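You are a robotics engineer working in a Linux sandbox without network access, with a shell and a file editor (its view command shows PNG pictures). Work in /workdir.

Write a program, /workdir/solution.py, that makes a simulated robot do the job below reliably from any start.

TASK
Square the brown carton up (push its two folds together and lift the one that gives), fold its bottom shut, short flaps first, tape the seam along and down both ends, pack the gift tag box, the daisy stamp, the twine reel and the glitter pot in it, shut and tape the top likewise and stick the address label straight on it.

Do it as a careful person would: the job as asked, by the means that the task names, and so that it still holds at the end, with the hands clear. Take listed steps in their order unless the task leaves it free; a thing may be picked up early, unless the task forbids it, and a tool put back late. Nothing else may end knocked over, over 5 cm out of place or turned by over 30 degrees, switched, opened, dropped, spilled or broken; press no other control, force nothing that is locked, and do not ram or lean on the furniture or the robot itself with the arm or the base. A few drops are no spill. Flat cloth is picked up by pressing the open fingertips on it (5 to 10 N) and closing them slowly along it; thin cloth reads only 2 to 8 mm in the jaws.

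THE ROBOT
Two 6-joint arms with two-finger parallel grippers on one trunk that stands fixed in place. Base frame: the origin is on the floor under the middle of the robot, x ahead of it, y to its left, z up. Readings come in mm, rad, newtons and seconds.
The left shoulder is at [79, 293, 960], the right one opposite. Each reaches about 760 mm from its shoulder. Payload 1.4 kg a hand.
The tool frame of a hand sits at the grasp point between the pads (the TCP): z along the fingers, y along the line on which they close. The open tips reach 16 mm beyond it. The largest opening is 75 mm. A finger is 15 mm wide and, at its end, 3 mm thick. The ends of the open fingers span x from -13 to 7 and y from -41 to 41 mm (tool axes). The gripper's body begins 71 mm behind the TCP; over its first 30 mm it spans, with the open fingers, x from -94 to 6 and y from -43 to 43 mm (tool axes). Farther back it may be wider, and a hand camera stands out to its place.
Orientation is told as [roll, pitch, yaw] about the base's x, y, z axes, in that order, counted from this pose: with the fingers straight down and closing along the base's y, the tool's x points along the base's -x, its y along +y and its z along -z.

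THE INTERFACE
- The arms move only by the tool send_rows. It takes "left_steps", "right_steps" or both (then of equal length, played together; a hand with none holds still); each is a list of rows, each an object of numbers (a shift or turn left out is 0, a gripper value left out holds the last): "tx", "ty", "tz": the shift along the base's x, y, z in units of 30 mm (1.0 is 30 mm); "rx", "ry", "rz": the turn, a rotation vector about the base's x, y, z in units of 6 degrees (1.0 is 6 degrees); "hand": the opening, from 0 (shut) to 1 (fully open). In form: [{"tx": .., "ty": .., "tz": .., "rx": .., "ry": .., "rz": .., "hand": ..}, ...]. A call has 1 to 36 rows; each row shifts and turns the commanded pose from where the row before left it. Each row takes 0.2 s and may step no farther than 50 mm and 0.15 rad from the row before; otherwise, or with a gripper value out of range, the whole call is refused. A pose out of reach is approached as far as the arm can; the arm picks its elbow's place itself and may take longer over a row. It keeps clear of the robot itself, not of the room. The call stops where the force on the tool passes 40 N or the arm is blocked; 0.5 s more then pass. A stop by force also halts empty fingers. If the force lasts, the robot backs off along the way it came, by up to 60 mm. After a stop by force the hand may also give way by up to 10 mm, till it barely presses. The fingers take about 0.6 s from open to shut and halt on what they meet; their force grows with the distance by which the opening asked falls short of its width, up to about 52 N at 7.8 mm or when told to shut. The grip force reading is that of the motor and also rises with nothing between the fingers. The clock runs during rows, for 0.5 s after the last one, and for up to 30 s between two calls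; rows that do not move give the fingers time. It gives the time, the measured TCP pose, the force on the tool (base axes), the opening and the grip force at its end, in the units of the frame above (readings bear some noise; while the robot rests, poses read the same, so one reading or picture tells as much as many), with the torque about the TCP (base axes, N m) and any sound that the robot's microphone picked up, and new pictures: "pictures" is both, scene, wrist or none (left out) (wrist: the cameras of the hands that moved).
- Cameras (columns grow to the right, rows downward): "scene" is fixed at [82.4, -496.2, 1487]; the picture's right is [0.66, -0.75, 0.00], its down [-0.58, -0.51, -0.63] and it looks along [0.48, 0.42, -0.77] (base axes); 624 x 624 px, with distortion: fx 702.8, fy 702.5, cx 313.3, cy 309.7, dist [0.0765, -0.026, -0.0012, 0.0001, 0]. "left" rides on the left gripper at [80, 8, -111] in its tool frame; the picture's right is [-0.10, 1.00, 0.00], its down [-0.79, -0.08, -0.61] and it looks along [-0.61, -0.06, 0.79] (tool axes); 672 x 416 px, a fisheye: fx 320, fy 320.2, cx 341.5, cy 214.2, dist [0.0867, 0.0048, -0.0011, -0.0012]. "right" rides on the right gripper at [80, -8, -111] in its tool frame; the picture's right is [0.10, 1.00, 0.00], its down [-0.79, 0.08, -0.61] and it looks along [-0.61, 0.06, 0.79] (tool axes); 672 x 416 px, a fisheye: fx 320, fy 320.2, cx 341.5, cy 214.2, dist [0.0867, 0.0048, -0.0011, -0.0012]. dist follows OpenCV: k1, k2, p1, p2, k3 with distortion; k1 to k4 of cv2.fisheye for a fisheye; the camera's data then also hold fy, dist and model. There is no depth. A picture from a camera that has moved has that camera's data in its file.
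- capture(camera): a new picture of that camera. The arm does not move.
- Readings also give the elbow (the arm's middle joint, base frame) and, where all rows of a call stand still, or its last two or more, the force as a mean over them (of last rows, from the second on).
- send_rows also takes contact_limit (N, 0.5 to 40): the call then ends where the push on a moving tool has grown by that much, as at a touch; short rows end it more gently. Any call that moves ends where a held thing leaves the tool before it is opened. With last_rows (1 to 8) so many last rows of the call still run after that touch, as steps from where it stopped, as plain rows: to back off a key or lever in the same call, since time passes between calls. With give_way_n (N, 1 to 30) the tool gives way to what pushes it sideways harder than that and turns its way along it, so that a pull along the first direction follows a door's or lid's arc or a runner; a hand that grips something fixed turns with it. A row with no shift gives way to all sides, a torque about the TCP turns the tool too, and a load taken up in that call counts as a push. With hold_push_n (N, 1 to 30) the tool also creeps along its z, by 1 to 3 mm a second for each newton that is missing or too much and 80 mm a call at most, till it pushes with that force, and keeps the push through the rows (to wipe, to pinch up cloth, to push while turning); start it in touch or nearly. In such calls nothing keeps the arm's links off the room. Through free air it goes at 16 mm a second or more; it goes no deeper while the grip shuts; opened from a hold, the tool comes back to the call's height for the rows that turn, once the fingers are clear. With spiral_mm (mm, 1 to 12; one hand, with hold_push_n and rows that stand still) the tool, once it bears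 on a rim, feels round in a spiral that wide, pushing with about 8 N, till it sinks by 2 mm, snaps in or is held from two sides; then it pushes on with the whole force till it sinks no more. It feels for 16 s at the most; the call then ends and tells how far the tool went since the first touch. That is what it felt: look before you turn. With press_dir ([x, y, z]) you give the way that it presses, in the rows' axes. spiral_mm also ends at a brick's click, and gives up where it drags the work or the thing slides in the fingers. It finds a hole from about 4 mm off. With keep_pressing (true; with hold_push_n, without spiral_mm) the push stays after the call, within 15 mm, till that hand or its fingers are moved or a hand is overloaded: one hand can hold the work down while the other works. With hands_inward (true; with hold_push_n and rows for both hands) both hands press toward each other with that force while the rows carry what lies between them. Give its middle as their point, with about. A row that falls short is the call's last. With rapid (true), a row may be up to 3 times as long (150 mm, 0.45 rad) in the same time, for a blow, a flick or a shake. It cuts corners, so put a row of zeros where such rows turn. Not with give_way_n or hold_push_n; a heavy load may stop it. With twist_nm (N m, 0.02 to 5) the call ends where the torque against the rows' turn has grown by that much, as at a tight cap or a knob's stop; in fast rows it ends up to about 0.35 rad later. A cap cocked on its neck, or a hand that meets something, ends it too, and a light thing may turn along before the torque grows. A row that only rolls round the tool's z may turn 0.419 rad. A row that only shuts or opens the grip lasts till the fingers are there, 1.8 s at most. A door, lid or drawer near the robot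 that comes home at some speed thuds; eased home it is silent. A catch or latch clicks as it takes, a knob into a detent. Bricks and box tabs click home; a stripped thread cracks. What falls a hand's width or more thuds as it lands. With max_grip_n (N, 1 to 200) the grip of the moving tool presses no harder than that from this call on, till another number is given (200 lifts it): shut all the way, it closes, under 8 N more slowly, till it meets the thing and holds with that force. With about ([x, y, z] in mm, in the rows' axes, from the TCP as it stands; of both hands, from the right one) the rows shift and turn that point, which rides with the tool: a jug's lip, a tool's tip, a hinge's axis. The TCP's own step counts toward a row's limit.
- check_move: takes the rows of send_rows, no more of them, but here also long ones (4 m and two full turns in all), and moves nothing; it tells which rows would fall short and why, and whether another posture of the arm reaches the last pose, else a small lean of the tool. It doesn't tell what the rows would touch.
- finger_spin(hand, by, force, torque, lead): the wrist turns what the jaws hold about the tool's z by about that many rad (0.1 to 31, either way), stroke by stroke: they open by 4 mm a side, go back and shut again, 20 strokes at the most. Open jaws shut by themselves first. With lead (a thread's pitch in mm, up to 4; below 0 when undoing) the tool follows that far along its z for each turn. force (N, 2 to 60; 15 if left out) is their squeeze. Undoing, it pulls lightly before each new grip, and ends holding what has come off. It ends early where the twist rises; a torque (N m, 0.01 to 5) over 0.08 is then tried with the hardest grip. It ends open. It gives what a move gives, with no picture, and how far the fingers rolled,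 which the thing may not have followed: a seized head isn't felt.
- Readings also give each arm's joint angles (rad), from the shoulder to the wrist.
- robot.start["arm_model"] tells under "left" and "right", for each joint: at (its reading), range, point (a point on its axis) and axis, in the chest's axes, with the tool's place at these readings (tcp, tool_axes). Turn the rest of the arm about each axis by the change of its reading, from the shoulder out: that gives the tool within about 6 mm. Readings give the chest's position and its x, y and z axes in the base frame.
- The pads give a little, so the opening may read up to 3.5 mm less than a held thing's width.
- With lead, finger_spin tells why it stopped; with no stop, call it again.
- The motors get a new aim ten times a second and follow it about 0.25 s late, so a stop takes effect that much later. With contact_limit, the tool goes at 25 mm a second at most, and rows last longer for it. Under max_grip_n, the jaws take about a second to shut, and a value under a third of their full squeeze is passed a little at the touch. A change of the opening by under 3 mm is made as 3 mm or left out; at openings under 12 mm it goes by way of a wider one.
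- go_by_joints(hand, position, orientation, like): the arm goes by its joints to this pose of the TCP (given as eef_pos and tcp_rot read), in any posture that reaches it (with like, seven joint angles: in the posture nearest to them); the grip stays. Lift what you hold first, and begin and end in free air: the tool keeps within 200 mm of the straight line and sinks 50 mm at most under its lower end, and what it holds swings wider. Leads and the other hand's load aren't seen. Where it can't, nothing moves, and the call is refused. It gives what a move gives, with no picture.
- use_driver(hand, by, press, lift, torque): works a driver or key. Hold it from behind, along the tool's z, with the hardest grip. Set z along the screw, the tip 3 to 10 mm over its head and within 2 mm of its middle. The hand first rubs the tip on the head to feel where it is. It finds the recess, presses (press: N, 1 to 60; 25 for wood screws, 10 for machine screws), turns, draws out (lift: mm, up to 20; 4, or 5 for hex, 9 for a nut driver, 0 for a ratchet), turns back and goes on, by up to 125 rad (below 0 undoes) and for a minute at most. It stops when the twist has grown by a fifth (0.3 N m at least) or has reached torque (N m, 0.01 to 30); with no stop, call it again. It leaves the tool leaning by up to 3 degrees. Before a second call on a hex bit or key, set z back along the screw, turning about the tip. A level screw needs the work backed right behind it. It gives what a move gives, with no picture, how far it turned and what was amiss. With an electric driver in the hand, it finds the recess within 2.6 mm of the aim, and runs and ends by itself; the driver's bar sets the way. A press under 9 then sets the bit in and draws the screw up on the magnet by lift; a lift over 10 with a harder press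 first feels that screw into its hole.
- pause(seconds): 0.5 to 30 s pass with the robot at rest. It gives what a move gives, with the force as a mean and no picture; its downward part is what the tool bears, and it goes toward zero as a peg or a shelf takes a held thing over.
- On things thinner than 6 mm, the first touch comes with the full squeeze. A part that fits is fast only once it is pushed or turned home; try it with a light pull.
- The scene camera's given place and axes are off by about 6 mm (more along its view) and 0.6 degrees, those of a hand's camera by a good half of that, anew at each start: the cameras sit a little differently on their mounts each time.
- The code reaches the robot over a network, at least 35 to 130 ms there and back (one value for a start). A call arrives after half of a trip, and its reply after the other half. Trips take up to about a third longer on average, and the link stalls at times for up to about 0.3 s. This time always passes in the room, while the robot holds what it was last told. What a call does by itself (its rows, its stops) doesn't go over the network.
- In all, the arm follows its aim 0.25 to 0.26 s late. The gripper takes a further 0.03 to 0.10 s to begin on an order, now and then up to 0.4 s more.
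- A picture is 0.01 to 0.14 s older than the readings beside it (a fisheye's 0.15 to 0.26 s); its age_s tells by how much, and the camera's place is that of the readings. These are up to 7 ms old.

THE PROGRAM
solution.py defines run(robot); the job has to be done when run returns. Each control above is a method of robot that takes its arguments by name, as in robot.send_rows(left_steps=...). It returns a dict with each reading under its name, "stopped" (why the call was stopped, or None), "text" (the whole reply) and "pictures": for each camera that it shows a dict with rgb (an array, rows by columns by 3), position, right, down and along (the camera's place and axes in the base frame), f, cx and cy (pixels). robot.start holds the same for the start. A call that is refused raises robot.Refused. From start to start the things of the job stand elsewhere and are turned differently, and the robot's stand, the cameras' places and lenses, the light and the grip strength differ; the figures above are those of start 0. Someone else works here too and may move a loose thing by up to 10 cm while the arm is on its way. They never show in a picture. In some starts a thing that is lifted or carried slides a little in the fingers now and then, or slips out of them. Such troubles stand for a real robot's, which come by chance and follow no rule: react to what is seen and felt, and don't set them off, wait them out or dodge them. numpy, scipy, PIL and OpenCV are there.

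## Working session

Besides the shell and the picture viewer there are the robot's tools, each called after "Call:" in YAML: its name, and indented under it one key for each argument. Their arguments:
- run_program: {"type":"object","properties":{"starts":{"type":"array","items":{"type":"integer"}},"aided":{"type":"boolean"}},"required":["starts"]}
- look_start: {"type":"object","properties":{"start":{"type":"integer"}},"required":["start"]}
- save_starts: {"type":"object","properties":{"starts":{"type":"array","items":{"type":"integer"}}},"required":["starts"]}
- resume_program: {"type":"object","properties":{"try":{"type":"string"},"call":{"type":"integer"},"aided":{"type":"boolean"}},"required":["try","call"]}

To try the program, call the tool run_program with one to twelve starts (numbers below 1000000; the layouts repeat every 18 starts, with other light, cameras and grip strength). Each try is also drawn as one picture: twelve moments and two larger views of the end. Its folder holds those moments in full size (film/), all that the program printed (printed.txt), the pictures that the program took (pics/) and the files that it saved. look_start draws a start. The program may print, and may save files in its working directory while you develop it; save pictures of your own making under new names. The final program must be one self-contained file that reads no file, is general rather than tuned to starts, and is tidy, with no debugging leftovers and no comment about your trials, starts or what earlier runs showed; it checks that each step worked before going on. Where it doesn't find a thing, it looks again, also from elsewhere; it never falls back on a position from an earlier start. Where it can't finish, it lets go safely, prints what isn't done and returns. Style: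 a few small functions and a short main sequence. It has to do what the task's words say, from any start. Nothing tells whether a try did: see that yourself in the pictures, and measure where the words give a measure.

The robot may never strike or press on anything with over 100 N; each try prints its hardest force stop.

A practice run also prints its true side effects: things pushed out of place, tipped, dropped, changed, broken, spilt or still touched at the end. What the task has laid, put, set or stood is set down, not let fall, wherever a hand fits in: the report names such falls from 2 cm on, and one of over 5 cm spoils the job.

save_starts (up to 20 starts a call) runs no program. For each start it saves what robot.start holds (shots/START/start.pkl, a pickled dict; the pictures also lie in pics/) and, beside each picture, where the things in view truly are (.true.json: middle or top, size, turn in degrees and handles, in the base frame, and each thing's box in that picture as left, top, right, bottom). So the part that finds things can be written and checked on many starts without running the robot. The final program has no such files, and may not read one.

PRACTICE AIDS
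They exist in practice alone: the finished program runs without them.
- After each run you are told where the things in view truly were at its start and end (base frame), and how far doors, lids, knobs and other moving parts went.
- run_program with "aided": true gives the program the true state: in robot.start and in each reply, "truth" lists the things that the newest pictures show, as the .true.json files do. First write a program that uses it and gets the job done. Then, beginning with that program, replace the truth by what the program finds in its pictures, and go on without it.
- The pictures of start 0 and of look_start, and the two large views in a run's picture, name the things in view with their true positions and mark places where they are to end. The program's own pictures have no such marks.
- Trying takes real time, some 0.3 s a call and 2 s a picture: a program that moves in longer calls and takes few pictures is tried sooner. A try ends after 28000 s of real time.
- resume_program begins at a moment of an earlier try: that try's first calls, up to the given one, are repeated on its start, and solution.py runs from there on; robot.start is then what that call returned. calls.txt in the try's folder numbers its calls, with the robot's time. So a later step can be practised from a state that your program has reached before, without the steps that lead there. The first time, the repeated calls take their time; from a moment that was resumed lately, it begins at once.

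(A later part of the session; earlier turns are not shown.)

```bash
cd /workdir; cat src/y_job.py src/z_run.py
```

```text
# ---------------------------------------------------------------- the job

def spots(rig, ideal, heading_at, height, outline=box(-78, 78, -108, 108), count=14):
    """Free places on the table for the carton, unlike each other, those nearest to an ideal place and heading first."""
    places = apply(rig.mat, [(x, y, 0) for x in range(-170, 101, 10) for y in range(-150, 201, 10)])
    turns = vec(0, -12, 12, -24, 24)
    poses = pose(places[:, None], turn(Z, vec(*map(heading_at, places))[:, None] + turns)).reshape(-1, 4, 4)
    rim = np.concatenate([np.linspace(a, b, 6, endpoint=False) for a, b in zip(outline, np.roll(outline, 1, 0))])
    points = rim @ np.swapaxes(poses[:, :3, :2], 1, 2) + poses[:, None, :3, 3] + 15 * Z
    inside = apply(inv(rig.mat), points)[..., 0] - TABLE_EDGE
    free = (inside.min(1) > -30) & (inside[:, 3::6].min(1) > 8) & (distances(points, rig.fixtures(but=["table"])).min(1) > 25)
    costs = (np.linalg.norm(places[:, :2] - ideal, axis=1)[:, None] / 40 + np.abs(turns) / 12).ravel()
    chosen = []
    for T in poses[free][np.argsort(costs[free])]:
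        if len(chosen) < count and not any(within(T, other, 35, 10) for other in chosen):
            chosen.append(T)
    return [pose(height * Z) @ T for T in chosen]


def near_arm(rig):
    return min(rig.arms, key=lambda arm: np.linalg.norm(arm.base - apply(rig.mat, -150 * X)))


def folding_spots(rig, height):
    arm = near_arm(rig)
    return spots(rig, (400, -80 * arm.sign), lambda place: arm.bearing(place) - 20 * arm.sign, height)


def standing_spots(rig):
    return [T @ pose(R=turn(Z, -rig.carton.shear / 3)) for T in folding_spots(rig, HALF[2] + FLAP)]


def survey(rig):
    """Finds the things of the job, with the arms out of the way."""
    mat = rig.mat
    rig.places = {"table": mat, "room": mat, "trunk": np.eye(4), "leaflet": mat @ pose(160 * X, turn(Y, 42)),
                  "gun": mat @ pose((0, -320, 29)), "feeder": mat @ pose((70, 310, 75)), "tray": mat @ pose((-105, 320, 0))}
    rig.rest(*rig.arms)
    rig.places["leaflet"] = find_leaflet(rig.look(), mat)
    for name in ("gun", "feeder", "tray", *GOODS):
        rig.places.setdefault(name, rig.places["tray"] @ pose(4 * Z, turn(Z, 90)))
        seek(rig, name)
    rig.places["label"], rig.gun_home = rig.places["feeder"], rig.places["gun"]
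    rig.carton = lying(mat @ pose((-55, 60, 0)), -88)


def seek(rig, name):
    """Finds a thing with the scene camera, or else with a hand's camera from above."""
    if not find(rig, name):
        poses = pose(rig.places[name][:3, 3], DOWNWARD) @ pose((30, 0, -160))
        arm, plan = rig.either({arm: best(arm, poses[:, None], rig.around(arm), 1, 20 * DOWNWARD[:, 2, 2]) for arm in rig.arms})
        rig.travel(arm, plan[0])
        rig.expect(find(rig, name, arm), f"the {name} was not found")
        rig.rest(arm)


def erect(rig):
    def trial(rig, front):
        rig.carton = lying(front, -88)
        open_up(rig)
        stand_up(rig, standing_spots(rig)[0])

    locate(rig, shears=[rig.carton.shear, -88])
    if rig.carton.shear < -75:
        front = underside(rig.carton)
        others = spots(rig, (410, -210), lambda _: heading(rig.mat) / 4, 0, box(-127, 127, -180, 180))
        goal = rehearsed(rig, [front] + [T @ pose(75 * Y) for T in others], trial, 0.1)
        if goal is not front:
            drag_flat(rig, goal)
            locate(rig)
        open_up(rig)
        locate(rig, shears=range(-85, -20, 8))
        rig.expect(rig.carton.shear > -75, "the carton did not open")


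def stand(rig):
    locate(rig)
    if abs(rig.carton.T[2, 2]) < 0.5:
        stand_up(rig, rehearsed(rig, standing_spots(rig), stand_up))


def fold_both_shorts(rig):
    """Folds the short flaps that are still up, the far hand's first."""
    for side in (near_arm(rig).sign, -near_arm(rig).sign):
        if rig.carton.folds["short", side, 1] < 20 and not rig.packed:
            bend(rig, "short", side)
            locate(rig, [("short", side)])
        if rig.carton.folds["short", side, 1] < 76:
            fold_short(rig, side)
            locate(rig, [("short", side)])
            rig.expect(rig.carton.folds["short", side, 1] >= 76, "a short flap sprang back")


def square_up(rig):
    def trial(rig, spot):
        square(rig, spot)
        fold_both_shorts(rig)

    locate(rig, shears=[rig.carton.shear + more for more in (0, -12, 12)])
    if abs(rig.carton.shear) > 5:
        square(rig, rehearsed(rig, folding_spots(rig, HALF[2] + FLAP), trial))
        locate(rig, shears=range(-24, 17, 8))
        rig.expect(abs(rig.carton.shear) < 5, "the carton did not stay square")


def fold_shorts(rig):
    def trial(rig, spot):
        shift(rig, spot)
        fold_both_shorts(rig)

    locate(rig)
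    options = folding_spots(rig, rig.carton.T[2, 3] - TABLE)
    shift(rig, rehearsed(rig, [rig.carton.T] * within(rig.carton.T, options[0], 80, 30) + options, trial))
    locate(rig)
    fold_both_shorts(rig)


def ready_gun(rig):
    """Turns the lying gun so that the hand can take it for work."""
    swing_gun(rig, *gun_berths(rig))
    rig.rest(rig.right)
    seek(rig, "gun")


def fold_both_longs(rig):
    for side in (1, -1):
        if rig.carton.folds["long", side, 1] < 22:
            bend(rig, "long", side)
            locate(rig, [("long", side)])
    press_long(rig)


def run_tape(rig):
    lift_gun(rig)
    tape(rig)
    put_back(rig, rig.right)
    rig.rest(rig.right)


def fold_longs(rig):
    def trial(rig, spot):
        shift(rig, spot)
        rig.carton.T = spot
        fold_both_longs(rig)
        run_tape(rig)
        if rig.packed:
            lay_label(rig)

    locate(rig)
    if min(rig.carton.folds["long", side, 1] for side in (1, -1)) < 20:
        shift(rig, rehearsed(rig, spots(rig, (455, -120), lambda place: rig.right.bearing(place) + 27, rig.carton.T[2, 3] - TABLE), trial, 0.8))
        locate(rig)
    fold_both_longs(rig)
    locate(rig, [("long", 1), ("long", -1)])
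    rig.expect(min(rig.carton.folds["long", side, 1] for side in (1, -1)) > 40, "a long flap sprang back")


def taped(rig):
    """Whether the seam shows tape from end to end."""
    view = rig.look()
    seam = view.sample(np.float32(coloured(view, (15, 45), (0.62, 1))), apply(rig.carton.T, [[(x, y, TOP) for x in (-10, 10)] for y in range(-95, 96, 10)]))
    note("taped", seam.mean())
    return seam.mean() > 0.7


def tape_end(rig):
    locate(rig)
    run_tape(rig)
    locate(rig)
    rig.expect(rig.robot is None or taped(rig), "the tape does not cover the seam")


def upright(rig, spot):
    stand_up(rig, flat_pose(*spot[:2, 3], heading(spot) + 180, TABLE + TOP))
    rig.carton.T = rig.carton.T @ pose(R=turn(Z, 180))


def turn_over(rig):
    def trial(rig, spot):
        tip_over(rig, spot)
        upright(rig, spot)

    locate(rig)
    if rig.carton.folds["long", 1, 1] > 45:
        rig.turning_spot = rehearsed(rig, spots(rig, (470, -90), lambda place: rig.right.bearing(place) + 42, 78, box(-60, 135, -108, 108)), trial, 0.5)
        tip_over(rig, rig.turning_spot)
        locate(rig)
    if abs(rig.carton.T[2, 2]) < 0.5:
        upright(rig, rig.turning_spot)


def pack_goods(rig):
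    def trial(rig, spot):
        shift(rig, spot)
        for name in [name for name in GOODS if name not in rig.packed]:
            pack(rig, near_arm(rig), name)

    arm = near_arm(rig)
    locate(rig)
    if not rig.packed:
        shift(rig, rehearsed(rig, spots(rig, (425, -215 * arm.sign), arm.bearing, TOP), trial, 0.8))
    for name in [name for name in GOODS if name not in rig.packed]:
        locate(rig)
        find(rig, name)
        pack(rig, arm, name)


def return_gun(rig):
    offsets = list(itertools.product((0, -15, 15), (0, -15, 15), (0, -12, 12)))
    swing_gun(rig, np.array([rig.gun_home @ flat_pose(*offset, 0) for offset in offsets]), np.abs(offsets).sum(1) / 5)
    rig.rest(rig.right)
    seek(rig, "gun")
    rig.expect(within(rig.places["gun"], rig.gun_home, 40, 24), "the tape gun is not back in its place")


def stick_label(rig):
    locate(rig)
    seek(rig, "feeder")
    lay_label(rig)
    locate(rig)
    rig.places["label"] = rig.carton.T @ LABEL_PLACE
    rig.expect(find(rig, "label", reach=60), "the label is not on the carton")
    note("label at", apply(inv(rig.carton.T), rig.places["label"][:3, 3]), heading(inv(rig.carton.T) @ rig.places["label"]))
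    smooth_down(rig, rig.places.pop("label"))
    snap(rig, "labelled")


STEPS = [("measure the cameras and arms", calibrate), ("find the things", survey), ("open the carton", erect), ("stand it up", stand),
         ("square it", square_up), ("fold the bottom's short flaps", fold_shorts), ("ready the tape gun", ready_gun),
         ("fold the bottom's long flaps", fold_longs), ("tape the bottom", tape_end), ("turn the carton over", turn_over),
         ("pack the goods", pack_goods), ("fold the top's short flaps", fold_shorts), ("fold the top's long flaps", fold_longs),
         ("tape the top", tape_end), ("stick the label on", stick_label), ("put the tape gun back", return_gun)]


def withdraw(rig):
    """Sets down what the hands hold, lets go and takes the arms out of the way."""
    for arm in rig.arms:
        try:
            arm.accept()
            if arm.load and arm.width > 10:
                put_back(rig, arm)
            elif arm.load:
                rig.places[arm.load] = flat_pose(*(arm.goal @ inv(arm.grip))[:2, 3], 0, TABLE + 29 * (arm.load == "gun"))
            arm.unload()
            rig.grip({arm: min(arm.width / 75 + 0.3, 1)}, max_grip_n=200)
            if rig.places:
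                rig.move({arm: lifted(arm.goal)}, speed=15)
                rig.rest(arm)
        except Trouble as trouble:
            print(f"The {arm.side} arm could not withdraw: {trouble}.")


def persist(rig, step, tries=3):
    """Does a step, and begins it anew if something goes wrong. Tells whether it was done."""
    for _ in range(tries):
        try:
            step(rig)
            return True
        except Trouble as trouble:
            print(f"Trouble: {trouble}.")
            troubled(rig, trouble)
            withdraw(rig)
    return False


def run(robot):
    rig = Rig(robot)
    for k, (_, step) in enumerate(STEPS):
        if not persist(rig, step):
            print("Not done:", ", ".join(words for words, _ in STEPS[k:]) + ".")
            return
    print("The carton is packed, taped and labelled.")
```

```bash
cd /workdir; wc -c src/*.py; cat src/a_geom.py src/b_arm.py
```

```text
  5232 src/a_geom.py
  8071 src/b_arm.py
 10162 src/b_room.py
  9901 src/c_rig.py
  7689 src/d_mat.py
  3032 src/e_cal.py
  7757 src/e_find.py
  2299 src/f_a_model.py
  8004 src/f_b_see.py
 17350 src/f_c_fold.py
  8346 src/g_gun.py
  4781 src/h_pack.py
  3039 src/i_label.py
 10160 src/y_job.py
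   271 src/z_run.py
106094 total
import copy
import itertools

import cv2
import numpy as np
from scipy import ndimage, stats
from scipy.optimize import least_squares
from scipy.spatial import cKDTree
from scipy.spatial.transform import Rotation

TABLE = 740.0
X, Y, Z = np.eye(3)
DOWN = np.diag([-1.0, 1.0, -1.0])


class Trouble(Exception):
    """A step could not be done."""


# ---------------------------------------------------------------- geometry

def vec(*values):
    return np.array(values, float)


def unit(v):
    return v / np.linalg.norm(v, axis=-1, keepdims=True)


def turn(axis, degrees):
    """The rotation about an axis by one angle, or by each of many."""
    K, a = np.cross(np.eye(3), axis), np.radians(degrees)[..., None, None]
    return np.eye(3) + np.sin(a) * K + (1 - np.cos(a)) * (K @ K)


def rotvec(R):
    return Rotation.from_matrix(R).as_rotvec()


def pose(p=(0, 0, 0), R=np.eye(3)):
    T = np.zeros(np.broadcast_shapes(np.shape(p)[:-1], R.shape[:-2]) + (4, 4))
    T[..., :3, :3], T[..., :3, 3], T[..., 3, 3] = R, p, 1
    return T


def inv(T):
    return np.linalg.inv(T)


def apply(T, points):
    return np.asarray(points, float) @ T[:3, :3].T + T[:3, 3]


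def nudge(six):
    """The small motion given by a shift (mm) and a rotation vector (rad)."""
    return pose(six[:3], Rotation.from_rotvec(six[3:6]).as_matrix())


def flat_pose(x, y, degrees, z=TABLE):
    return pose((x, y, z), turn(Z, degrees))


def heading(T):
    return np.degrees(np.arctan2(T[1, 0], T[0, 0]))


def wrap(degrees, period=360):
    return (degrees + period / 2) % period - period / 2


def between(A, B, share):
    R = Rotation.from_rotvec(share * rotvec(B[:3, :3] @ A[:3, :3].T)).as_matrix() @ A[:3, :3]
    return pose(A[:3, 3] + share * (B[:3, 3] - A[:3, 3]), R)


def slide(start, goal, shares):
    return np.array([between(start, goal, share) for share in shares])


def gap(A, B):
    """Distance (mm) and angle (degrees) from one pose to another."""
    return vec(np.linalg.norm(B[:3, 3] - A[:3, 3]), np.degrees(np.linalg.norm(rotvec(B[:3, :3] @ A[:3, :3].T))))


def within(A, B, mm, degrees):
    return all(gap(A, B) < (mm, degrees))


class View:
    """A picture with the lens and the place of its camera."""

    def __init__(self, picture, T=None, gains=1):
        self.rgb = picture["rgb"]
        self.tint(gains)
        self.focal = vec(picture["f"], picture["fy"])
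        self.centre = vec(picture["cx"], picture["cy"])
        self.dist = np.array(picture["dist"], float)
        self.fisheye = picture["model"] == "fisheye"
        axes = np.column_stack([picture[k] for k in ("right", "down", "along")])
        self.told = pose(picture["position"], Rotation.from_matrix(axes).as_matrix())
        self.T = self.told if T is None else T
        self.clear = np.ones(self.rgb.shape[:2], np.float32)

    def tint(self, gains):
        self.rgb = np.clip(self.rgb * np.float32(gains), 0, 255).astype(np.uint8)

    def cover(self, centres, radii):
        """Marks the parts of the picture that these balls hide."""
        for pixel, size in zip(self.project(centres), radii * self.focal[0] / np.linalg.norm(centres - self.T[:3, 3], axis=1)):
            cv2.circle(self.clear, tuple(map(int, pixel)), int(size), 0, -1)

    def project(self, points, T=None):
        """Pixels of points; those behind the camera land far outside the picture."""
        p = apply(inv(self.T if T is None else T), points)
        x, y, z = p[..., 0], p[..., 1], p[..., 2]
        k = self.dist
        if self.fisheye:
            r = np.hypot(x, y) + 1e-9
            a = np.arctan2(r, z)
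            s = a * (1 + k[0] * a**2 + k[1] * a**4 + k[2] * a**6 + k[3] * a**8) / r
            u, v, seen = x * s, y * s, a < 1.35
        else:
            x, y = x / np.maximum(z, 1), y / np.maximum(z, 1)
            r2 = x * x + y * y
            s = 1 + k[0] * r2 + k[1] * r2**2 + k[4] * r2**3
            u = x * s + 2 * k[2] * x * y + k[3] * (r2 + 2 * x * x)
            v = y * s + k[2] * (r2 + 2 * y * y) + 2 * k[3] * x * y
            seen = r2 < 1.2
        return np.where(seen[..., None], np.stack([u, v], -1) * self.focal + self.centre, -9999.0)

    def rays(self, pixels):
        K = vec(self.focal[0], 0, self.centre[0], 0, self.focal[1], self.centre[1], 0, 0, 1).reshape(3, 3)
        undistort = cv2.fisheye.undistortPoints if self.fisheye else cv2.undistortPoints
        xy = undistort(np.asarray(pixels, float).reshape(-1, 1, 2), K, self.dist).reshape(-1, 2)
        return unit(np.column_stack([xy, np.ones(len(xy))])) @ self.T[:3, :3].T

    def at_height(self, pixels, z):
        d = self.rays(pixels)
        return self.T[:3, 3] + d * ((z - self.T[2, 3]) / d[:, 2:])

    def sample(self, image, points, T=None):
        px = self.project(points, T).astype(np.float32)
        px = px.reshape(px.shape[0], -1, 2)
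        out = cv2.remap(image, px[..., 0], px[..., 1], cv2.INTER_LINEAR)
        return out.reshape(np.shape(points)[:-1] + image.shape[2:])

    def rectify(self, image, plane, xs, ys):
        """The image as it falls on the x-y plane of a frame: rows follow ys, columns xs."""
        gx, gy = np.meshgrid(xs, ys)
        return self.sample(image, apply(plane, np.stack([gx, gy, 0 * gx], -1)))


# ---------------------------------------------------------------- arms

LINKS = vec([0, 0, 0], [20, 0, 0], [0, 0, 264], [245, 0, 60], [74, 0, 0], [0, 0, 0])
AXES = vec(Z, Y, Y, Y, Z, X)
FLANGE = pose((166.3, 0, -44), vec([0, 0, 1], [0, 1, 0], [-1, 0, 0]))
LOW = vec(-2.5, -1.536, -1.536, -1.536, -1.536, -2.06)
HIGH = vec(2.5, 2.06, 1.483, 1.536, 1.536, 2.06)
MASSES = vec(0, 1.3, 0.9, 0.46, 0.35, 0.8)
CENTRES = vec([0, 0, 0], [0, 0, 132], [125, 0, 55], [60, 0, 0], [10, 0, 0], [80, 0, 0])
SAG = np.radians([0.07, 0.07, 0.06, 0.3, 0.45, 0.45])
STIFFNESS = vec(80, 80, 80, 10, 10, 10)
FRICTION = np.radians([0.22, 0.55, 0.4, 0.4, 0.35, 0.35])
TIP = vec(-3, 0, 16)
# Spread of an arm's unknowns: joint offsets, camera mount, stand, sag.
SPREAD = np.r_[np.radians([0.4, 0.4, 0.4, 2.5, 2.5, 2.5]), [2.5] * 3, [0.005] * 3, 15, 15, 3, 0.001, 0.001, 0.006, SAG * 0.3]


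class Arm:
    """One arm: its kinematics, the errors of its readings and the pose that it was last told."""

    def __init__(self, side):
        self.side = side
        self.sign = 1 if side == "right" else -1
        self.base = vec(60, -300 * self.sign, 960)
        self.aim = None
        self.opening = 1.0
        self.errors, self.gains = np.zeros(len(SPREAD)), 1
        self.goal, self.push, self.slack = None, np.zeros(3), np.zeros(6)
        self.unload()

    def unload(self):
        """Forgets what the hand holds: its name, the grip on it, where it was taken, the balls that cover it and its weight."""
        self.load = self.grip = self.taken_at = None
        self.held, self.weight, self.weight_at, self.point = np.zeros((0, 4)), 0.0, TIP, TIP

    def read(self, reply):
        def get(name):
            return np.array(reply[f"{self.side}_{name}"], float)

        self.reading = pose(get("eef_pos"), Rotation.from_euler("xyz", get("tcp_rot")).as_matrix() @ DOWN)
        self.force, self.width = get("wrist_force"), float(get("gripper_width"))
        q = get("joint angles")
        self.q = vec(self.sign * q[0], q[1], q[3] - np.pi / 2, q[4], self.sign * (np.pi / 2 - q[5]), self.sign * q[6])
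        if self.aim is None:
            self.aim = self.goal = self.reading
            self.wanted = self.q

    def frames(self, q):
        """The poses of the six links and of the tool."""
        out = [pose(self.base)]
        for k in range(6):
            out.append(out[-1] @ pose(LINKS[k], turn(AXES[k], np.degrees(q[..., k]))))
        return out[1:] + [out[-1] @ FLANGE]

    def joints(self, T):
        """Joint angles for tool poses, and their least distance from a limit (negative: out of reach)."""
        W = T @ inv(FLANGE)
        x, y, z = np.moveaxis(W[..., :3, 3] - self.base, -1, 0)
        yaw = np.arctan2(y, x)
        R = turn(Z, -np.degrees(yaw)) @ W[..., :3, :3]
        swing = np.arcsin(np.clip(R[..., 1, 0], -1, 1))
        pitch = (np.arctan2(-R[..., 2, 0], R[..., 0, 0]) + np.pi / 2) % (2 * np.pi) - np.pi / 2
        roll = np.arctan2(-R[..., 1, 2], R[..., 1, 1])
        r, h = np.hypot(x, y) - 20 - 74 * np.cos(pitch), z + 74 * np.sin(pitch)
        upper, fore, span = 264.0, np.hypot(245, 60), np.hypot(r, h)
        bend = np.arccos(np.clip((span**2 - upper**2 - fore**2) / (2 * upper * fore), -1, 1))
        shoulder = np.arctan2(r, h) - np.arctan2(fore * np.sin(bend), upper + fore * np.cos(bend))
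        elbow = bend - np.arctan2(245, 60)
        q = np.stack([yaw, shoulder, elbow, pitch - shoulder - elbow, swing, roll], -1)
        low, high = LOW + np.maximum(self.errors[:6], 0), HIGH + np.minimum(self.errors[:6], 0)
        return q, np.minimum(np.minimum(q - low, high - q).min(-1), (upper + fore - 2 - span) / 100)

    def weight_torques(self, q):
        frames = np.array(self.frames(q)[:6])
        centres = np.einsum("nij,nj->ni", frames[:, :3, :3], CENTRES) + frames[:, :3, 3]
        outer = np.triu(np.ones((6, 6))) * MASSES
        moments = outer @ centres - outer.sum(1)[:, None] * frames[:, :3, 3]
        return np.einsum("ni,nij,nj->n", np.cross(moments, -0.00981 * Z), frames[:, :3, :3], AXES)

    def true(self, told=None, errors=None):
        """Where the tool really is when it reads the pose told."""
        e = self.errors if errors is None else errors
        q = self.joints(self.reading if told is None else told)[0]
        T = self.frames(q + e[:6] + (SAG + e[18:]) * self.weight_torques(q))[-1]
        return pose(self.base) @ nudge(e[12:18]) @ pose(-self.base) @ T

    def told(self, T):
        """The reading at which the tool really has the pose T."""
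        told = T
        for _ in range(3):
            told = told @ inv(self.true(told)) @ T
        return told

    def torques(self, q):
        """The joint torques (N m) that the push and the thing held ask for."""
        return (self.levers(q, self.point) @ self.push + self.levers(q, self.weight_at) @ Z * self.weight) / 1000

    def command(self, T, push):
        """The pose to tell, so that the soft joints bring the tool to T and it pushes there with this force."""
        q = self.joints(self.told(T))[0]
        self.slack = np.clip(self.slack + 4 * (q - self.wanted), -FRICTION, FRICTION)
        self.goal, self.push, self.wanted = T, push, q
        if push.any():
            self.push = push * min(self.strength(q, unit(push)) / np.linalg.norm(push), 1)
        return self.frames(q + self.slack + self.torques(q) * (1 / STIFFNESS + SAG))[-1]

    def levers(self, q, point):
        """How a point of the tool moves (mm) as each joint turns."""
        frames = np.stack(self.frames(q), -3)
        axes = np.einsum("...nij,nj->...ni", frames[..., :6, :3, :3], AXES)
        return np.cross(axes, (frames[..., 6:, :3, :3] @ point + frames[..., 6:, :3, 3]) - frames[..., :6, :3, 3])

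    def strength(self, q, way):
        """The hardest push (N) for which the hand does not trail its command so far that the arm counts as blocked."""
        turns = self.levers(q, self.point) @ way * (1 / STIFFNESS + SAG) / 1000
        give = np.linalg.norm(np.einsum("...n,...ni->...i", turns, self.levers(q, np.zeros(3))), axis=-1)
        return 72 / np.maximum(give - 2.5, 2.5)

    def accept(self):
        """Takes the place at which the hand has come to rest in free air as the one that was asked for."""
        self.goal, self.push = self.now(), np.zeros(3)
        self.wanted = self.joints(self.told(self.goal))[0]
        self.aim = self.command(self.goal, self.push)

    def now(self):
        """Where the tool really is, with the give of the links under its load."""
        return self.true(self.frames(self.q - SAG * self.torques(self.q))[-1])

    def lag(self):
        """How far the working point is short of its goal, and the further push that would take it there."""
        levers = self.levers(self.q, self.point)
        short = apply(self.goal, self.point) - apply(self.now(), self.point)
        return short, np.linalg.solve(levers.T * (1 / STIFFNESS + SAG) @ levers / 1000 + np.eye(3), short)

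    def camera(self, view, reading, errors=None):
        e = self.errors if errors is None else errors
        return self.true(reading, e) @ inv(reading) @ view.told @ nudge(e[6:12])

    def margin(self, T):
        return self.joints(T)[1]

    def bearing(self, p):
        return np.degrees(np.arctan2(p[1] - self.base[1], p[0] - self.base[0]))


def facing(along, camera_side):
    """The tool's axes with the fingers along one direction and the camera on the given side."""
    z = unit(vec(*along))
    x = unit(camera_side - z * (z @ camera_side))
    return np.column_stack([x, np.cross(z, x), z])


def tip_at(point, R):
    return pose(point - R @ TIP, R)


def touch(points, normals, R):
    """Poses in which the end of the shut fingers lies on surfaces, and how steeply the fingers' sides rise from them."""
    x, y, z = np.moveaxis(np.einsum("...ij,...i->...j", R, normals), -1, 0)
    corner = np.stack([10 * np.tanh(5 * x), 3 * np.tanh(5 * y), 0 * z], -1)
    return tip_at(points + np.einsum("...ij,...j->...i", R, corner), R), -z - 0.75 * np.maximum(x, 0) - 0.2 * np.abs(y)
```

```bash
cd /workdir; cat src/b_room.py src/c_rig.py
```

```text
# ---------------------------------------------------------------- keeping clear

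# Balls (x, y, z, radius) that cover the arm: one open finger, the hand, the wrist and the two long links.
FINGER = vec([-7, 2, 13, 3], [3, 2, 13, 3], [-13, 3, 3, 4], [2, 3, 3, 5], [-21, 5, -9, 6], [1, 5, -9, 6], [-10, 6, -16, 7],
             [-33, 7, -25, 8], [-1, 7, -25, 8], [-18, 8, -32, 9], [-48, 10, -42, 11], [-3, 10, -42, 11], [-26, 12, -52, 13],
             [-80, 13, -62, 14], [-56, 14, -62, 15], [-6, 14, -62, 15])
HAND = vec(*[[x, y, -78, 18] for x in (-79, -44, -9) for y in (-30, 0, 30)], [-84, 0, -102, 16], [-44, 0, -108, 31], [-44, 0, -138, 31],
           [0, 0, -124, 9], [20, 0, -124, 9], [40, 0, -124, 9], [60, 0, -124, 9], [87, 0, -123, 22])
WRIST = vec([0, 0, 0, 42], [45, 0, 10, 42], [55, 0, 65, 45])
FOREARM = vec([0, 0, 0, 50], [60, 0, 55, 40], [120, 0, 60, 38], [180, 0, 60, 38])
UPPER_ARM = vec([0, 0, 70, 45], [0, 0, 135, 45], [0, 0, 200, 45])

# Boxes (two corners each) that cover the things, each in its own frame. The table and the room have the mat's frame.
TABLE_EDGE = -245
SHAPES = {"table": [((TABLE_EDGE, -900, -200), (500, 640, 0))],
          "room": [((-1500, 630, -700), (700, 900, 1500)), ((70, 400, 0), (330, 630, 130)), ((130, -700, 0), (400, -430, 100))],
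          "trunk": [((-300, -400, 0), (150, 400, 900)), ((-900, -900, 1380), (1200, 900, 1900))],
          "leaflet": [((0, -230, 0), (150, 230, 360))], "tray": [((-92, -92, 0), (92, 92, 14))],
          "feeder": [((-34, -62, -75), (88, 62, 1))], "label": [((-57, -38, -2), (0, 38, 3))],
          "gun": [((-153, -27, -29), (-20, -5, 16)), ((-15, -33, -29), (89, 64, 29)), ((80, -60, -29), (154, 30, 27))],
          "gift tag box": [((-35, -22.5, 0), (35, 22.5, 28))], "daisy stamp": [((-25, -18, 0), (25, 18, 25))],
          "twine reel": [((-20, -20, 0), (20, 20, 34))], "glitter pot": [((-18, -18, 0), (18, 18, 34))]}


def balls(arm, q, opening=None):
    """Centres and radii of the balls that cover an arm and what it holds."""
    parts = {6: np.vstack([FINGER, FINGER * (1, -1, 1, 1), HAND, arm.held]), 3: WRIST, 2: FOREARM, 1: UPPER_ARM}
    frames = arm.frames(q)
    centres = [part[:, :3] @ np.swapaxes(frames[k][..., :3, :3], -1, -2) + frames[k][..., None, :3, 3] for k, part in parts.items()]
    apart = 37.5 * np.asarray(arm.opening if opening is None else opening)[..., None, None] * frames[6][..., None, :3, 1]
    centres[0][..., :32, :] += apart * np.repeat((1, -1), 16)[:, None]
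    return np.concatenate(centres, -2), np.concatenate([part[:, 3] for part in parts.values()])


def block(T, low, high):
    """A box between two corners in a frame."""
    low, high = vec(*low), vec(*high)
    return inv(T @ pose((low + high) / 2)).astype(np.float32), np.abs(high - low).astype(np.float32) / 2


def blocks_of(name, T):
    return [block(T, low, high) for low, high in SHAPES[name]]


def distances(points, blocks):
    """Signed distance of each point from the nearest block."""
    points, least = points.astype(np.float32), np.float32(1e3)
    for T, half in blocks:
        beyond = np.abs(points @ np.swapaxes(T[..., :3, :3], -1, -2) + T[..., None, :3, 3]) - half
        outside = np.maximum(beyond, 0)
        deepest = np.maximum(np.maximum(beyond[..., 0], beyond[..., 1]), beyond[..., 2])
        least = np.minimum(least, np.sqrt(np.einsum("...i,...i", outside, outside)) + np.minimum(deepest, 0))
    return least


def arm_blocks(arm, T=None, opening=None):
    """Blocks that cover an arm, for the other one to avoid."""
    frames = arm.frames(arm.joints(arm.goal if T is None else T)[0])
    wide = 37.5 * (arm.opening if opening is None else opening)
    return [block(frames[6], (-25, -wide - 8, -12), (8, wide + 8, 16)), block(frames[6], (-55, -wide - 20, -45), (8, wide + 20, -12)),
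            block(frames[6], (-94, -wide - 30, -112), (8, wide + 30, -45)), block(frames[6], (-75, -30, -166), (-13, 30, -112)),
            block(frames[6], (-13, -20, -142), (105, 20, -104)), block(frames[3], (-38, -38, -38), (98, 38, 105)),
            block(frames[2], (-40, -38, 0), (245, 38, 98)), block(frames[1], (-45, -45, 0), (45, 45, 300))]


def room_left(arm, q, blocks, opening=None, touching=False):
    """The least gap between an arm and the blocks. At work, the fingertips may touch and the rest needs ever more room."""
    centres, radii = balls(arm, q, opening)
    if touching:
        radii = radii + np.r_[np.tile(np.clip((4 - FINGER[:, 2]) * 0.1, -8, 6) - 12 * (FINGER[:, 2] > 0), 2), np.full(len(radii) - 32, 6)]
    return (distances(centres, blocks) - radii).min(-1)


def orientations(step=15):
    """Tool axes in all directions that point level or downward, each at all rolls."""
    leans = [turn(Z, spin) @ turn(Y, -lean) @ turn(Z, -spin) for lean in range(0, 106, step * 2 // 3)
             for spin in np.linspace(0, 360, int(360 / step * np.sin(np.radians(lean))) + 1, endpoint=False)]
    return (np.array(leans)[:, None] @ turn(Z, np.arange(0, 360, step)) @ DOWN).reshape(-1, 3, 3)


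ORIENTATIONS = orientations()
DOWNWARD = ORIENTATIONS[ORIENTATIONS[:, 2, 2] < -0.3]
TURNS, NEIGHBOURS = cKDTree(DOWNWARD.reshape(-1, 9)).query(DOWNWARD.reshape(-1, 9), 19)
TURNS = 15 * TURNS**2


def rate(arm, paths, blocks, opening=None, touching=True):
    """Marks for paths (path, step, pose) by their distance from the joints' limits and from things: below 0 is no good."""
    q, margin = arm.joints(paths)
    marks = (margin.min(1) - 0.04) * 60
    marks[np.abs(np.diff(q, axis=1)).max((1, 2), initial=0) > 1.5] = -99
    good = marks > (0 if (marks > 1).sum() > 20 else -2)
    marks[~good] -= 50
    if good.any():
        gaps = room_left(arm, q[good], blocks, opening, touching).min(1)
        worst = np.minimum(marks[good], gaps)
        marks[good] = np.where(worst < 0, worst, 1 / (1 / (np.abs(marks[good]) + 1e-3) + 1 / (np.abs(gaps) + 1e-3) + 0.05))
    return marks


def route(arm, goal, blocks, want=14):
    """Joint angles on a clear way from where the arm is to the goal: direct, or by one or two places in between."""
    start, end = arm.joints(arm.goal)[0], arm.joints(goal)[0]
    ends = room_left(arm, np.array([start, end]), blocks)
    shares, spread = np.linspace(0, 1, 17)[:, None], 0

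    def clear(a, b):
        q = a[..., None, :] + shares * (b - a)[..., None, :]
        need = np.minimum(*[least - 2 + 40 * np.abs(q - at).max(-1) for least, at in zip(ends, (start, end))])
        return (room_left(arm, q, blocks) > np.minimum(need, want * (1 - spread))).all(-1)

    if clear(start, end):
        return [end]
    rng = np.random.default_rng(0)
    for spread in (0.1, 0.2, 0.3, 0.45, 0.6):
        hands = arm.frames(start + rng.choice((0, 0, 0.2, 0.5, 0.8, 1, 1), (240, 1)) * (end - start))[-1]
        lifts = rng.normal(0, 100 * spread, (240, 3)) + rng.random((240, 1)) * (120 + 300 * spread) * Z
        turns = Rotation.from_rotvec(rng.normal(0, spread, (240, 3))).as_matrix()
        vias, margin = arm.joints(pose(lifts) @ hands @ pose(-60 * rng.random((240, 1)) * Z, turns))
        vias = vias[margin > 0.08]
        vias = vias[room_left(arm, vias, blocks) > want * (1 - spread)]
        firsts, lasts = vias[clear(start, vias)], vias[clear(vias, end)]
        ways = [(a, b) for a in firsts for b in lasts]
        ways.sort(key=lambda way: np.linalg.norm(np.diff([start, *way, end], axis=0) * (2, 2, 2, 1, 1, 0.5), axis=1).sum())
        for a, b in ways[:80]:
            if clear(a, b):
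                return [a, b, end]
    raise Trouble(f"the {arm.side} arm found no clear way")


# A plan is (merit, mark, path): the mark tells how much room the path leaves, the merit also counts what it costs.

def best(arm, paths, blocks, opening, cost=0):
    """The plan for the best of many paths for a hand at work."""
    marks = rate(arm, paths, blocks, opening)
    merits = np.where(marks > 0, 100 + marks - cost, marks - np.asarray(cost) / 10)
    k = np.argmax(merits)
    return merits[k], marks[k], paths[k]


def cheapest(costs, stiffness):
    """The total cost and the chain of neighbouring tool axes, one a step, that costs least."""
    totals, sources = costs[:, 0], []
    for cost in costs.T[1:]:
        ways = totals[NEIGHBOURS] + stiffness * TURNS
        sources.append(np.take_along_axis(NEIGHBOURS, ways.argmin(1)[:, None], 1)[:, 0])
        totals = ways.min(1) + cost
    chosen = [totals.argmin()]
    for source in reversed(sources):
        chosen.insert(0, source[chosen[0]])
    return totals.min(), chosen


def smoothest(arm, poses, blocks, opening, costs, stiffness=1):
    """The plan that takes at each step one of the poses (axes, step), keeping clear and turning little."""
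    steps = np.arange(poses.shape[1])
    blocks = [[(T[k] if T.ndim > 2 else T, half) for T, half in blocks] for k in steps]
    marks = np.column_stack([rate(arm, poses[:, k:k + 1], blocks[k], opening) for k in steps])
    costs = costs + np.where(marks > 0, 10 / (np.abs(marks) + 0.5), 30 - 20 * marks)
    for _ in range(25):
        total, chosen = cheapest(costs, stiffness)
        path, marked = poses[chosen, steps], marks[chosen, steps]
        turns = {k: rate(arm, slide(poses[chosen[k - 1], k], path[k], (0.3, 0.7))[None], blocks[k], opening)[0] for k in steps[1:] if chosen[k] != chosen[k - 1]}
        cuts = [k for k, mark in turns.items() if mark < 0.7 * marked[k - 1:k + 1].min()]
        if not cuts or marked.min() < -3:
            break
        for k in cuts:
            costs[chosen[k - 1:k + 1], (k - 1, k)] += 2
    return 100 - total - 10 * len(cuts), min([*marked, *turns.values()]), path


def near(wanted, degrees):
    """The tool axes within an angle of the wanted ones, and how far off each is."""
    offs = np.degrees(np.linalg.norm(rotvec(ORIENTATIONS @ wanted.T), axis=1))
    return np.concatenate([[wanted], ORIENTATIONS[offs < degrees]]), np.r_[0, offs[offs < degrees]]


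def weakness(arm, T, push, way=-Z):
    """By how many newtons a hand in these poses falls short of pushing so hard."""
    return np.maximum(push - arm.strength(arm.joints(T)[0], way), 0)


def lifted(T):
    return pose(40 * Z) @ T @ pose(-20 * Z)


# ---------------------------------------------------------------- moving

def row(A, B, opening):
    step = [*(B[:3, 3] - A[:3, 3]) / 30, *np.degrees(rotvec(B[:3, :3] @ A[:3, :3].T)) / 6, opening]
    return dict(zip(("tx", "ty", "tz", "rx", "ry", "rz", "hand"), map(float, step)))


def with_push(goal):
    return goal if isinstance(goal, tuple) else (goal, np.zeros(3))


class Rig:
    """The robot with both arms, and what it knows of the room."""

    def __init__(self, robot):
        self.robot = robot
        self.left, self.right = self.arms = Arm("left"), Arm("right")
        self.mat = self.scene_camera = self.carton = None
        self.places, self.packed, self.sounds = {}, {}, ""
        self.least, self.gains = -2.5, 1
        self.take(robot.start)

    def take(self, reply):
        self.reply = reply
        self.sounds += "".join(line for line in reply["text"].splitlines() if line.startswith("heard:"))
        for arm in self.arms:
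            arm.read(reply)

    def expect(self, fact, otherwise):
        if not fact:
            raise Trouble(otherwise)

    def adopt(self, arm, merit, mark, path):
        """The path of a plan, if it leaves room enough."""
        note("plan", arm.side, round(merit, 1), round(mark, 1))
        if mark < self.least:
            raise Trouble(f"the {arm.side} hand cannot get at its work")
        return path

    def choose(self, arm, paths, things, opening, cost=0, but=()):
        return self.adopt(arm, *best(arm, paths, self.fixtures(*things, but=but), opening, cost))

    def either(self, plans):
        """The arm that has the better plan, and its path."""
        arm = max(plans, key=lambda arm: plans[arm][0])
        return arm, self.adopt(arm, *plans[arm])

    def play(self, tracks, **options):
        """Sends poses, one a row, for one or both arms. Returns why it was stopped, if it was."""
        rows = {arm: [] for arm in tracks}
        for poses in zip(*tracks.values()):
            n = int(np.max([gap(arm.aim, T) / vec(48, 8.3) for arm, T in zip(tracks, poses)])) + 1
            for arm, T in zip(tracks, poses):
                rows[arm] += [row(between(arm.aim, T, k / n), between(arm.aim, T, (k + 1) / n), arm.opening) for k in range(n)]
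                arm.aim = T
        for first in range(0, len(rows[arm]), 36):
            self.take(self.robot.send_rows(**{arm.side + "_steps": rows[arm][first:first + 36] for arm in tracks}, **options))
            if self.reply["stopped"]:
                note("STOPPED", self.reply["stopped"])
                for arm in self.arms:
                    arm.push = np.zeros(3)
                    arm.accept()
                    arm.aim = arm.reading
                return self.reply["stopped"]
        return None

    def follow(self, paths, speed=30, **options):
        """Moves arms through true poses, each alone or with the force to push with, at speed mm a row."""
        tracks = {arm: [] for arm in paths}
        for goals in zip(*[map(with_push, path) for path in paths.values()]):
            far = np.max([(*gap(arm.goal, T), np.linalg.norm(push - arm.push)) for arm, (T, push) in zip(paths, goals)], axis=0)
            n = int(max(far[0] / speed, far[1] / min(speed / 3, 6.5), far[2] / 3)) + 1
            for arm, (T, push) in zip(paths, goals):
                start, before = arm.goal, arm.push
                tracks[arm] += [arm.command(between(start, T, k / n), before + (push - before) * k / n) for k in range(1, n + 1)]
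        return self.play(tracks, **options)

    def go(self, paths, speed=30, **options):
        """Like follow, where a stop means that something went wrong."""
        stopped = self.follow(paths, speed, **options)
        self.expect(not stopped, f"a hand was stopped: {stopped}")

    def move(self, goals, speed=30, within=None):
        """Moves hands through free air, and goes on correcting till they are within so many mm."""
        for _ in range(4):
            self.go({arm: [T] for arm, T in goals.items()}, speed)
            for arm in goals:
                arm.accept()
            if not within or all(gap(arm.goal, T)[0] < within for arm, T in goals.items()):
                break

    def work(self, paths, speed=10, within=5, most=7, helper=None):
        """Follows paths of (pose, push) against a resistance. Each push but the helper's is mended by up to so many newtons as its hand lags."""
        extras = {arm: np.zeros(3) for arm in paths}
        for goals in zip(*paths.values()):
            for attempt in range(3):
                stopped = self.follow({arm: [(T, push + extras[arm])] for arm, (T, push) in zip(paths, goals)}, speed)
                self.expect(attempt < 2 or not stopped, f"a hand was stopped at work: {stopped}")
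                lags = {arm: arm.lag() for arm in paths if arm is not helper}
                for arm, (_, more) in lags.items():
                    extras[arm] = (extras[arm] + 0.8 * more) / max(np.linalg.norm(extras[arm] + 0.8 * more) / most, 1) * (not stopped)
                if not stopped and all(np.linalg.norm(short) < within for short, _ in lags.values()):
                    break
            brief(self, *[x for arm in paths for x in (arm.side[0], arm.lag()[0], arm.push)])

    def other(self, arm):
        return self.arms[arm is self.left]

    def fixtures(self, *things, but=()):
        """The blocks of the room, with these further ones."""
        return [part for name, T in self.places.items() if name not in but for part in blocks_of(name, T)] + list(things)

    def around(self, arm, *things):
        """All that an arm has to keep clear of on its way: the room, the carton, the other arm and these blocks."""
        return self.fixtures(*arm_blocks(self.other(arm)), *(self.carton.blocks() if self.carton else ()), *things)

    def travel(self, arm, goal, things=(), speed=40, within=None):
        """Takes a hand to a pose by a clear way."""
        q, path = arm.joints(arm.goal)[0], []
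        for via in route(arm, goal, self.around(arm, *things)):
            count = int(np.abs(via - q).max() / 0.04) + 1
            poses = arm.frames(q + (via - q) * np.linspace(0, 1, count + 1)[1:, None])[-1]
            for T, following in zip(poses, [*poses[1:], None]):
                far = following is None or gap(path[-1] if path else arm.goal, following) / vec(speed, 6.5)
                if np.max(far) >= 1:
                    path.append(T)
            q = via
        self.go({arm: path}, speed)
        arm.accept()
        if within and gap(arm.goal, goal)[0] > within:
            self.move({arm: goal}, within=within)

    def grip(self, openings, rows=3, **options):
        for arm, opening in openings.items():
            arm.opening = opening
        self.play({arm: [arm.aim] * rows for arm in openings}, **options)

    def wait(self, seconds):
        self.take(self.robot.pause(seconds=seconds))

    def park(self, *arms):
        self.move({arm: pose((270, -arm.sign * 300, 1010), turn(Y, -15) @ DOWN) for arm in arms}, speed=45)

    def rest(self, *arms):
        """Takes hands out of the way: to the clear place that lies farthest to their own side."""
        outs = np.arange(100, -21, -10)
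        for arm in arms:
            poses = pose(arm.base, turn(Z, -arm.sign * outs)) @ pose((220, 0, 70), turn(Y, -20) @ DOWN)
            rooms = room_left(arm, arm.joints(poses)[0], self.around(arm))
            goal = poses[np.argmax(np.minimum(rooms, 30) - np.abs(outs - 70 - 30 * arm.sign) / 100)]
            if not within(arm.goal, goal, 30, 10):
                self.travel(arm, goal)

    def look(self, arm=None):
        """A picture of the scene camera or of a hand's camera, with the arms marked in it."""
        if arm is None:
            view = View(self.robot.capture(camera="scene")["pictures"]["scene"], self.scene_camera, self.gains)
        else:
            self.wait(0.5)
            view = View(self.robot.capture(camera=arm.side)["pictures"][arm.side], gains=arm.gains)
            view.T = arm.camera(view, arm.reading)
        for each in self.arms:
            centres, radii = balls(each, each.joints(each.now())[0], each.width / 75)
            apart = np.linalg.norm(centres - view.T[:3, 3], axis=1) > 3 * radii + 45
            view.cover(centres[apart], radii[apart] + (1 if each is arm else 5))
        return view


class Rehearsal(Rig):
    """A copy of the rig that only imagines its moves, and keeps the worst mark of its plans."""

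    def __init__(self, rig, least):
        vars(self).update(copy.deepcopy({**vars(rig), "robot": None, "reply": None}), least=least, worst=99)

    def adopt(self, arm, merit, mark, path):
        self.worst = min(self.worst, mark)
        return super().adopt(arm, merit, mark, path)

    def follow(self, paths, *_, **__):
        for arm, path in paths.items():
            arm.goal = with_push(path[-1])[0]

    def move(self, goals, *_, **__):
        self.follow({arm: [T] for arm, T in goals.items()})

    def travel(self, arm, goal, things=(), **_):
        route(arm, goal, self.around(arm, *things))
        arm.goal = goal

    def skip(self, *_, **__):
        pass

    work = follow
    play = wait = expect = skip


def rehearsed(rig, options, step, enough=1.5):
    """The first of the options with which a step goes well in thought, or else the one with which it goes best."""
    least, chosen = rig.least + 1, None
    for option in options:
        trial = Rehearsal(rig, least)
        try:
            step(trial, option)
        except Trouble:
            continue
        least, chosen = trial.worst, option
        if least > enough:
            break
    if chosen is None:
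        raise Trouble("there is no place where the hands can do the work")
    note("rehearsed", step.__name__, [k for k, option in enumerate(options) if option is chosen], round(least, 1))
    return chosen
```

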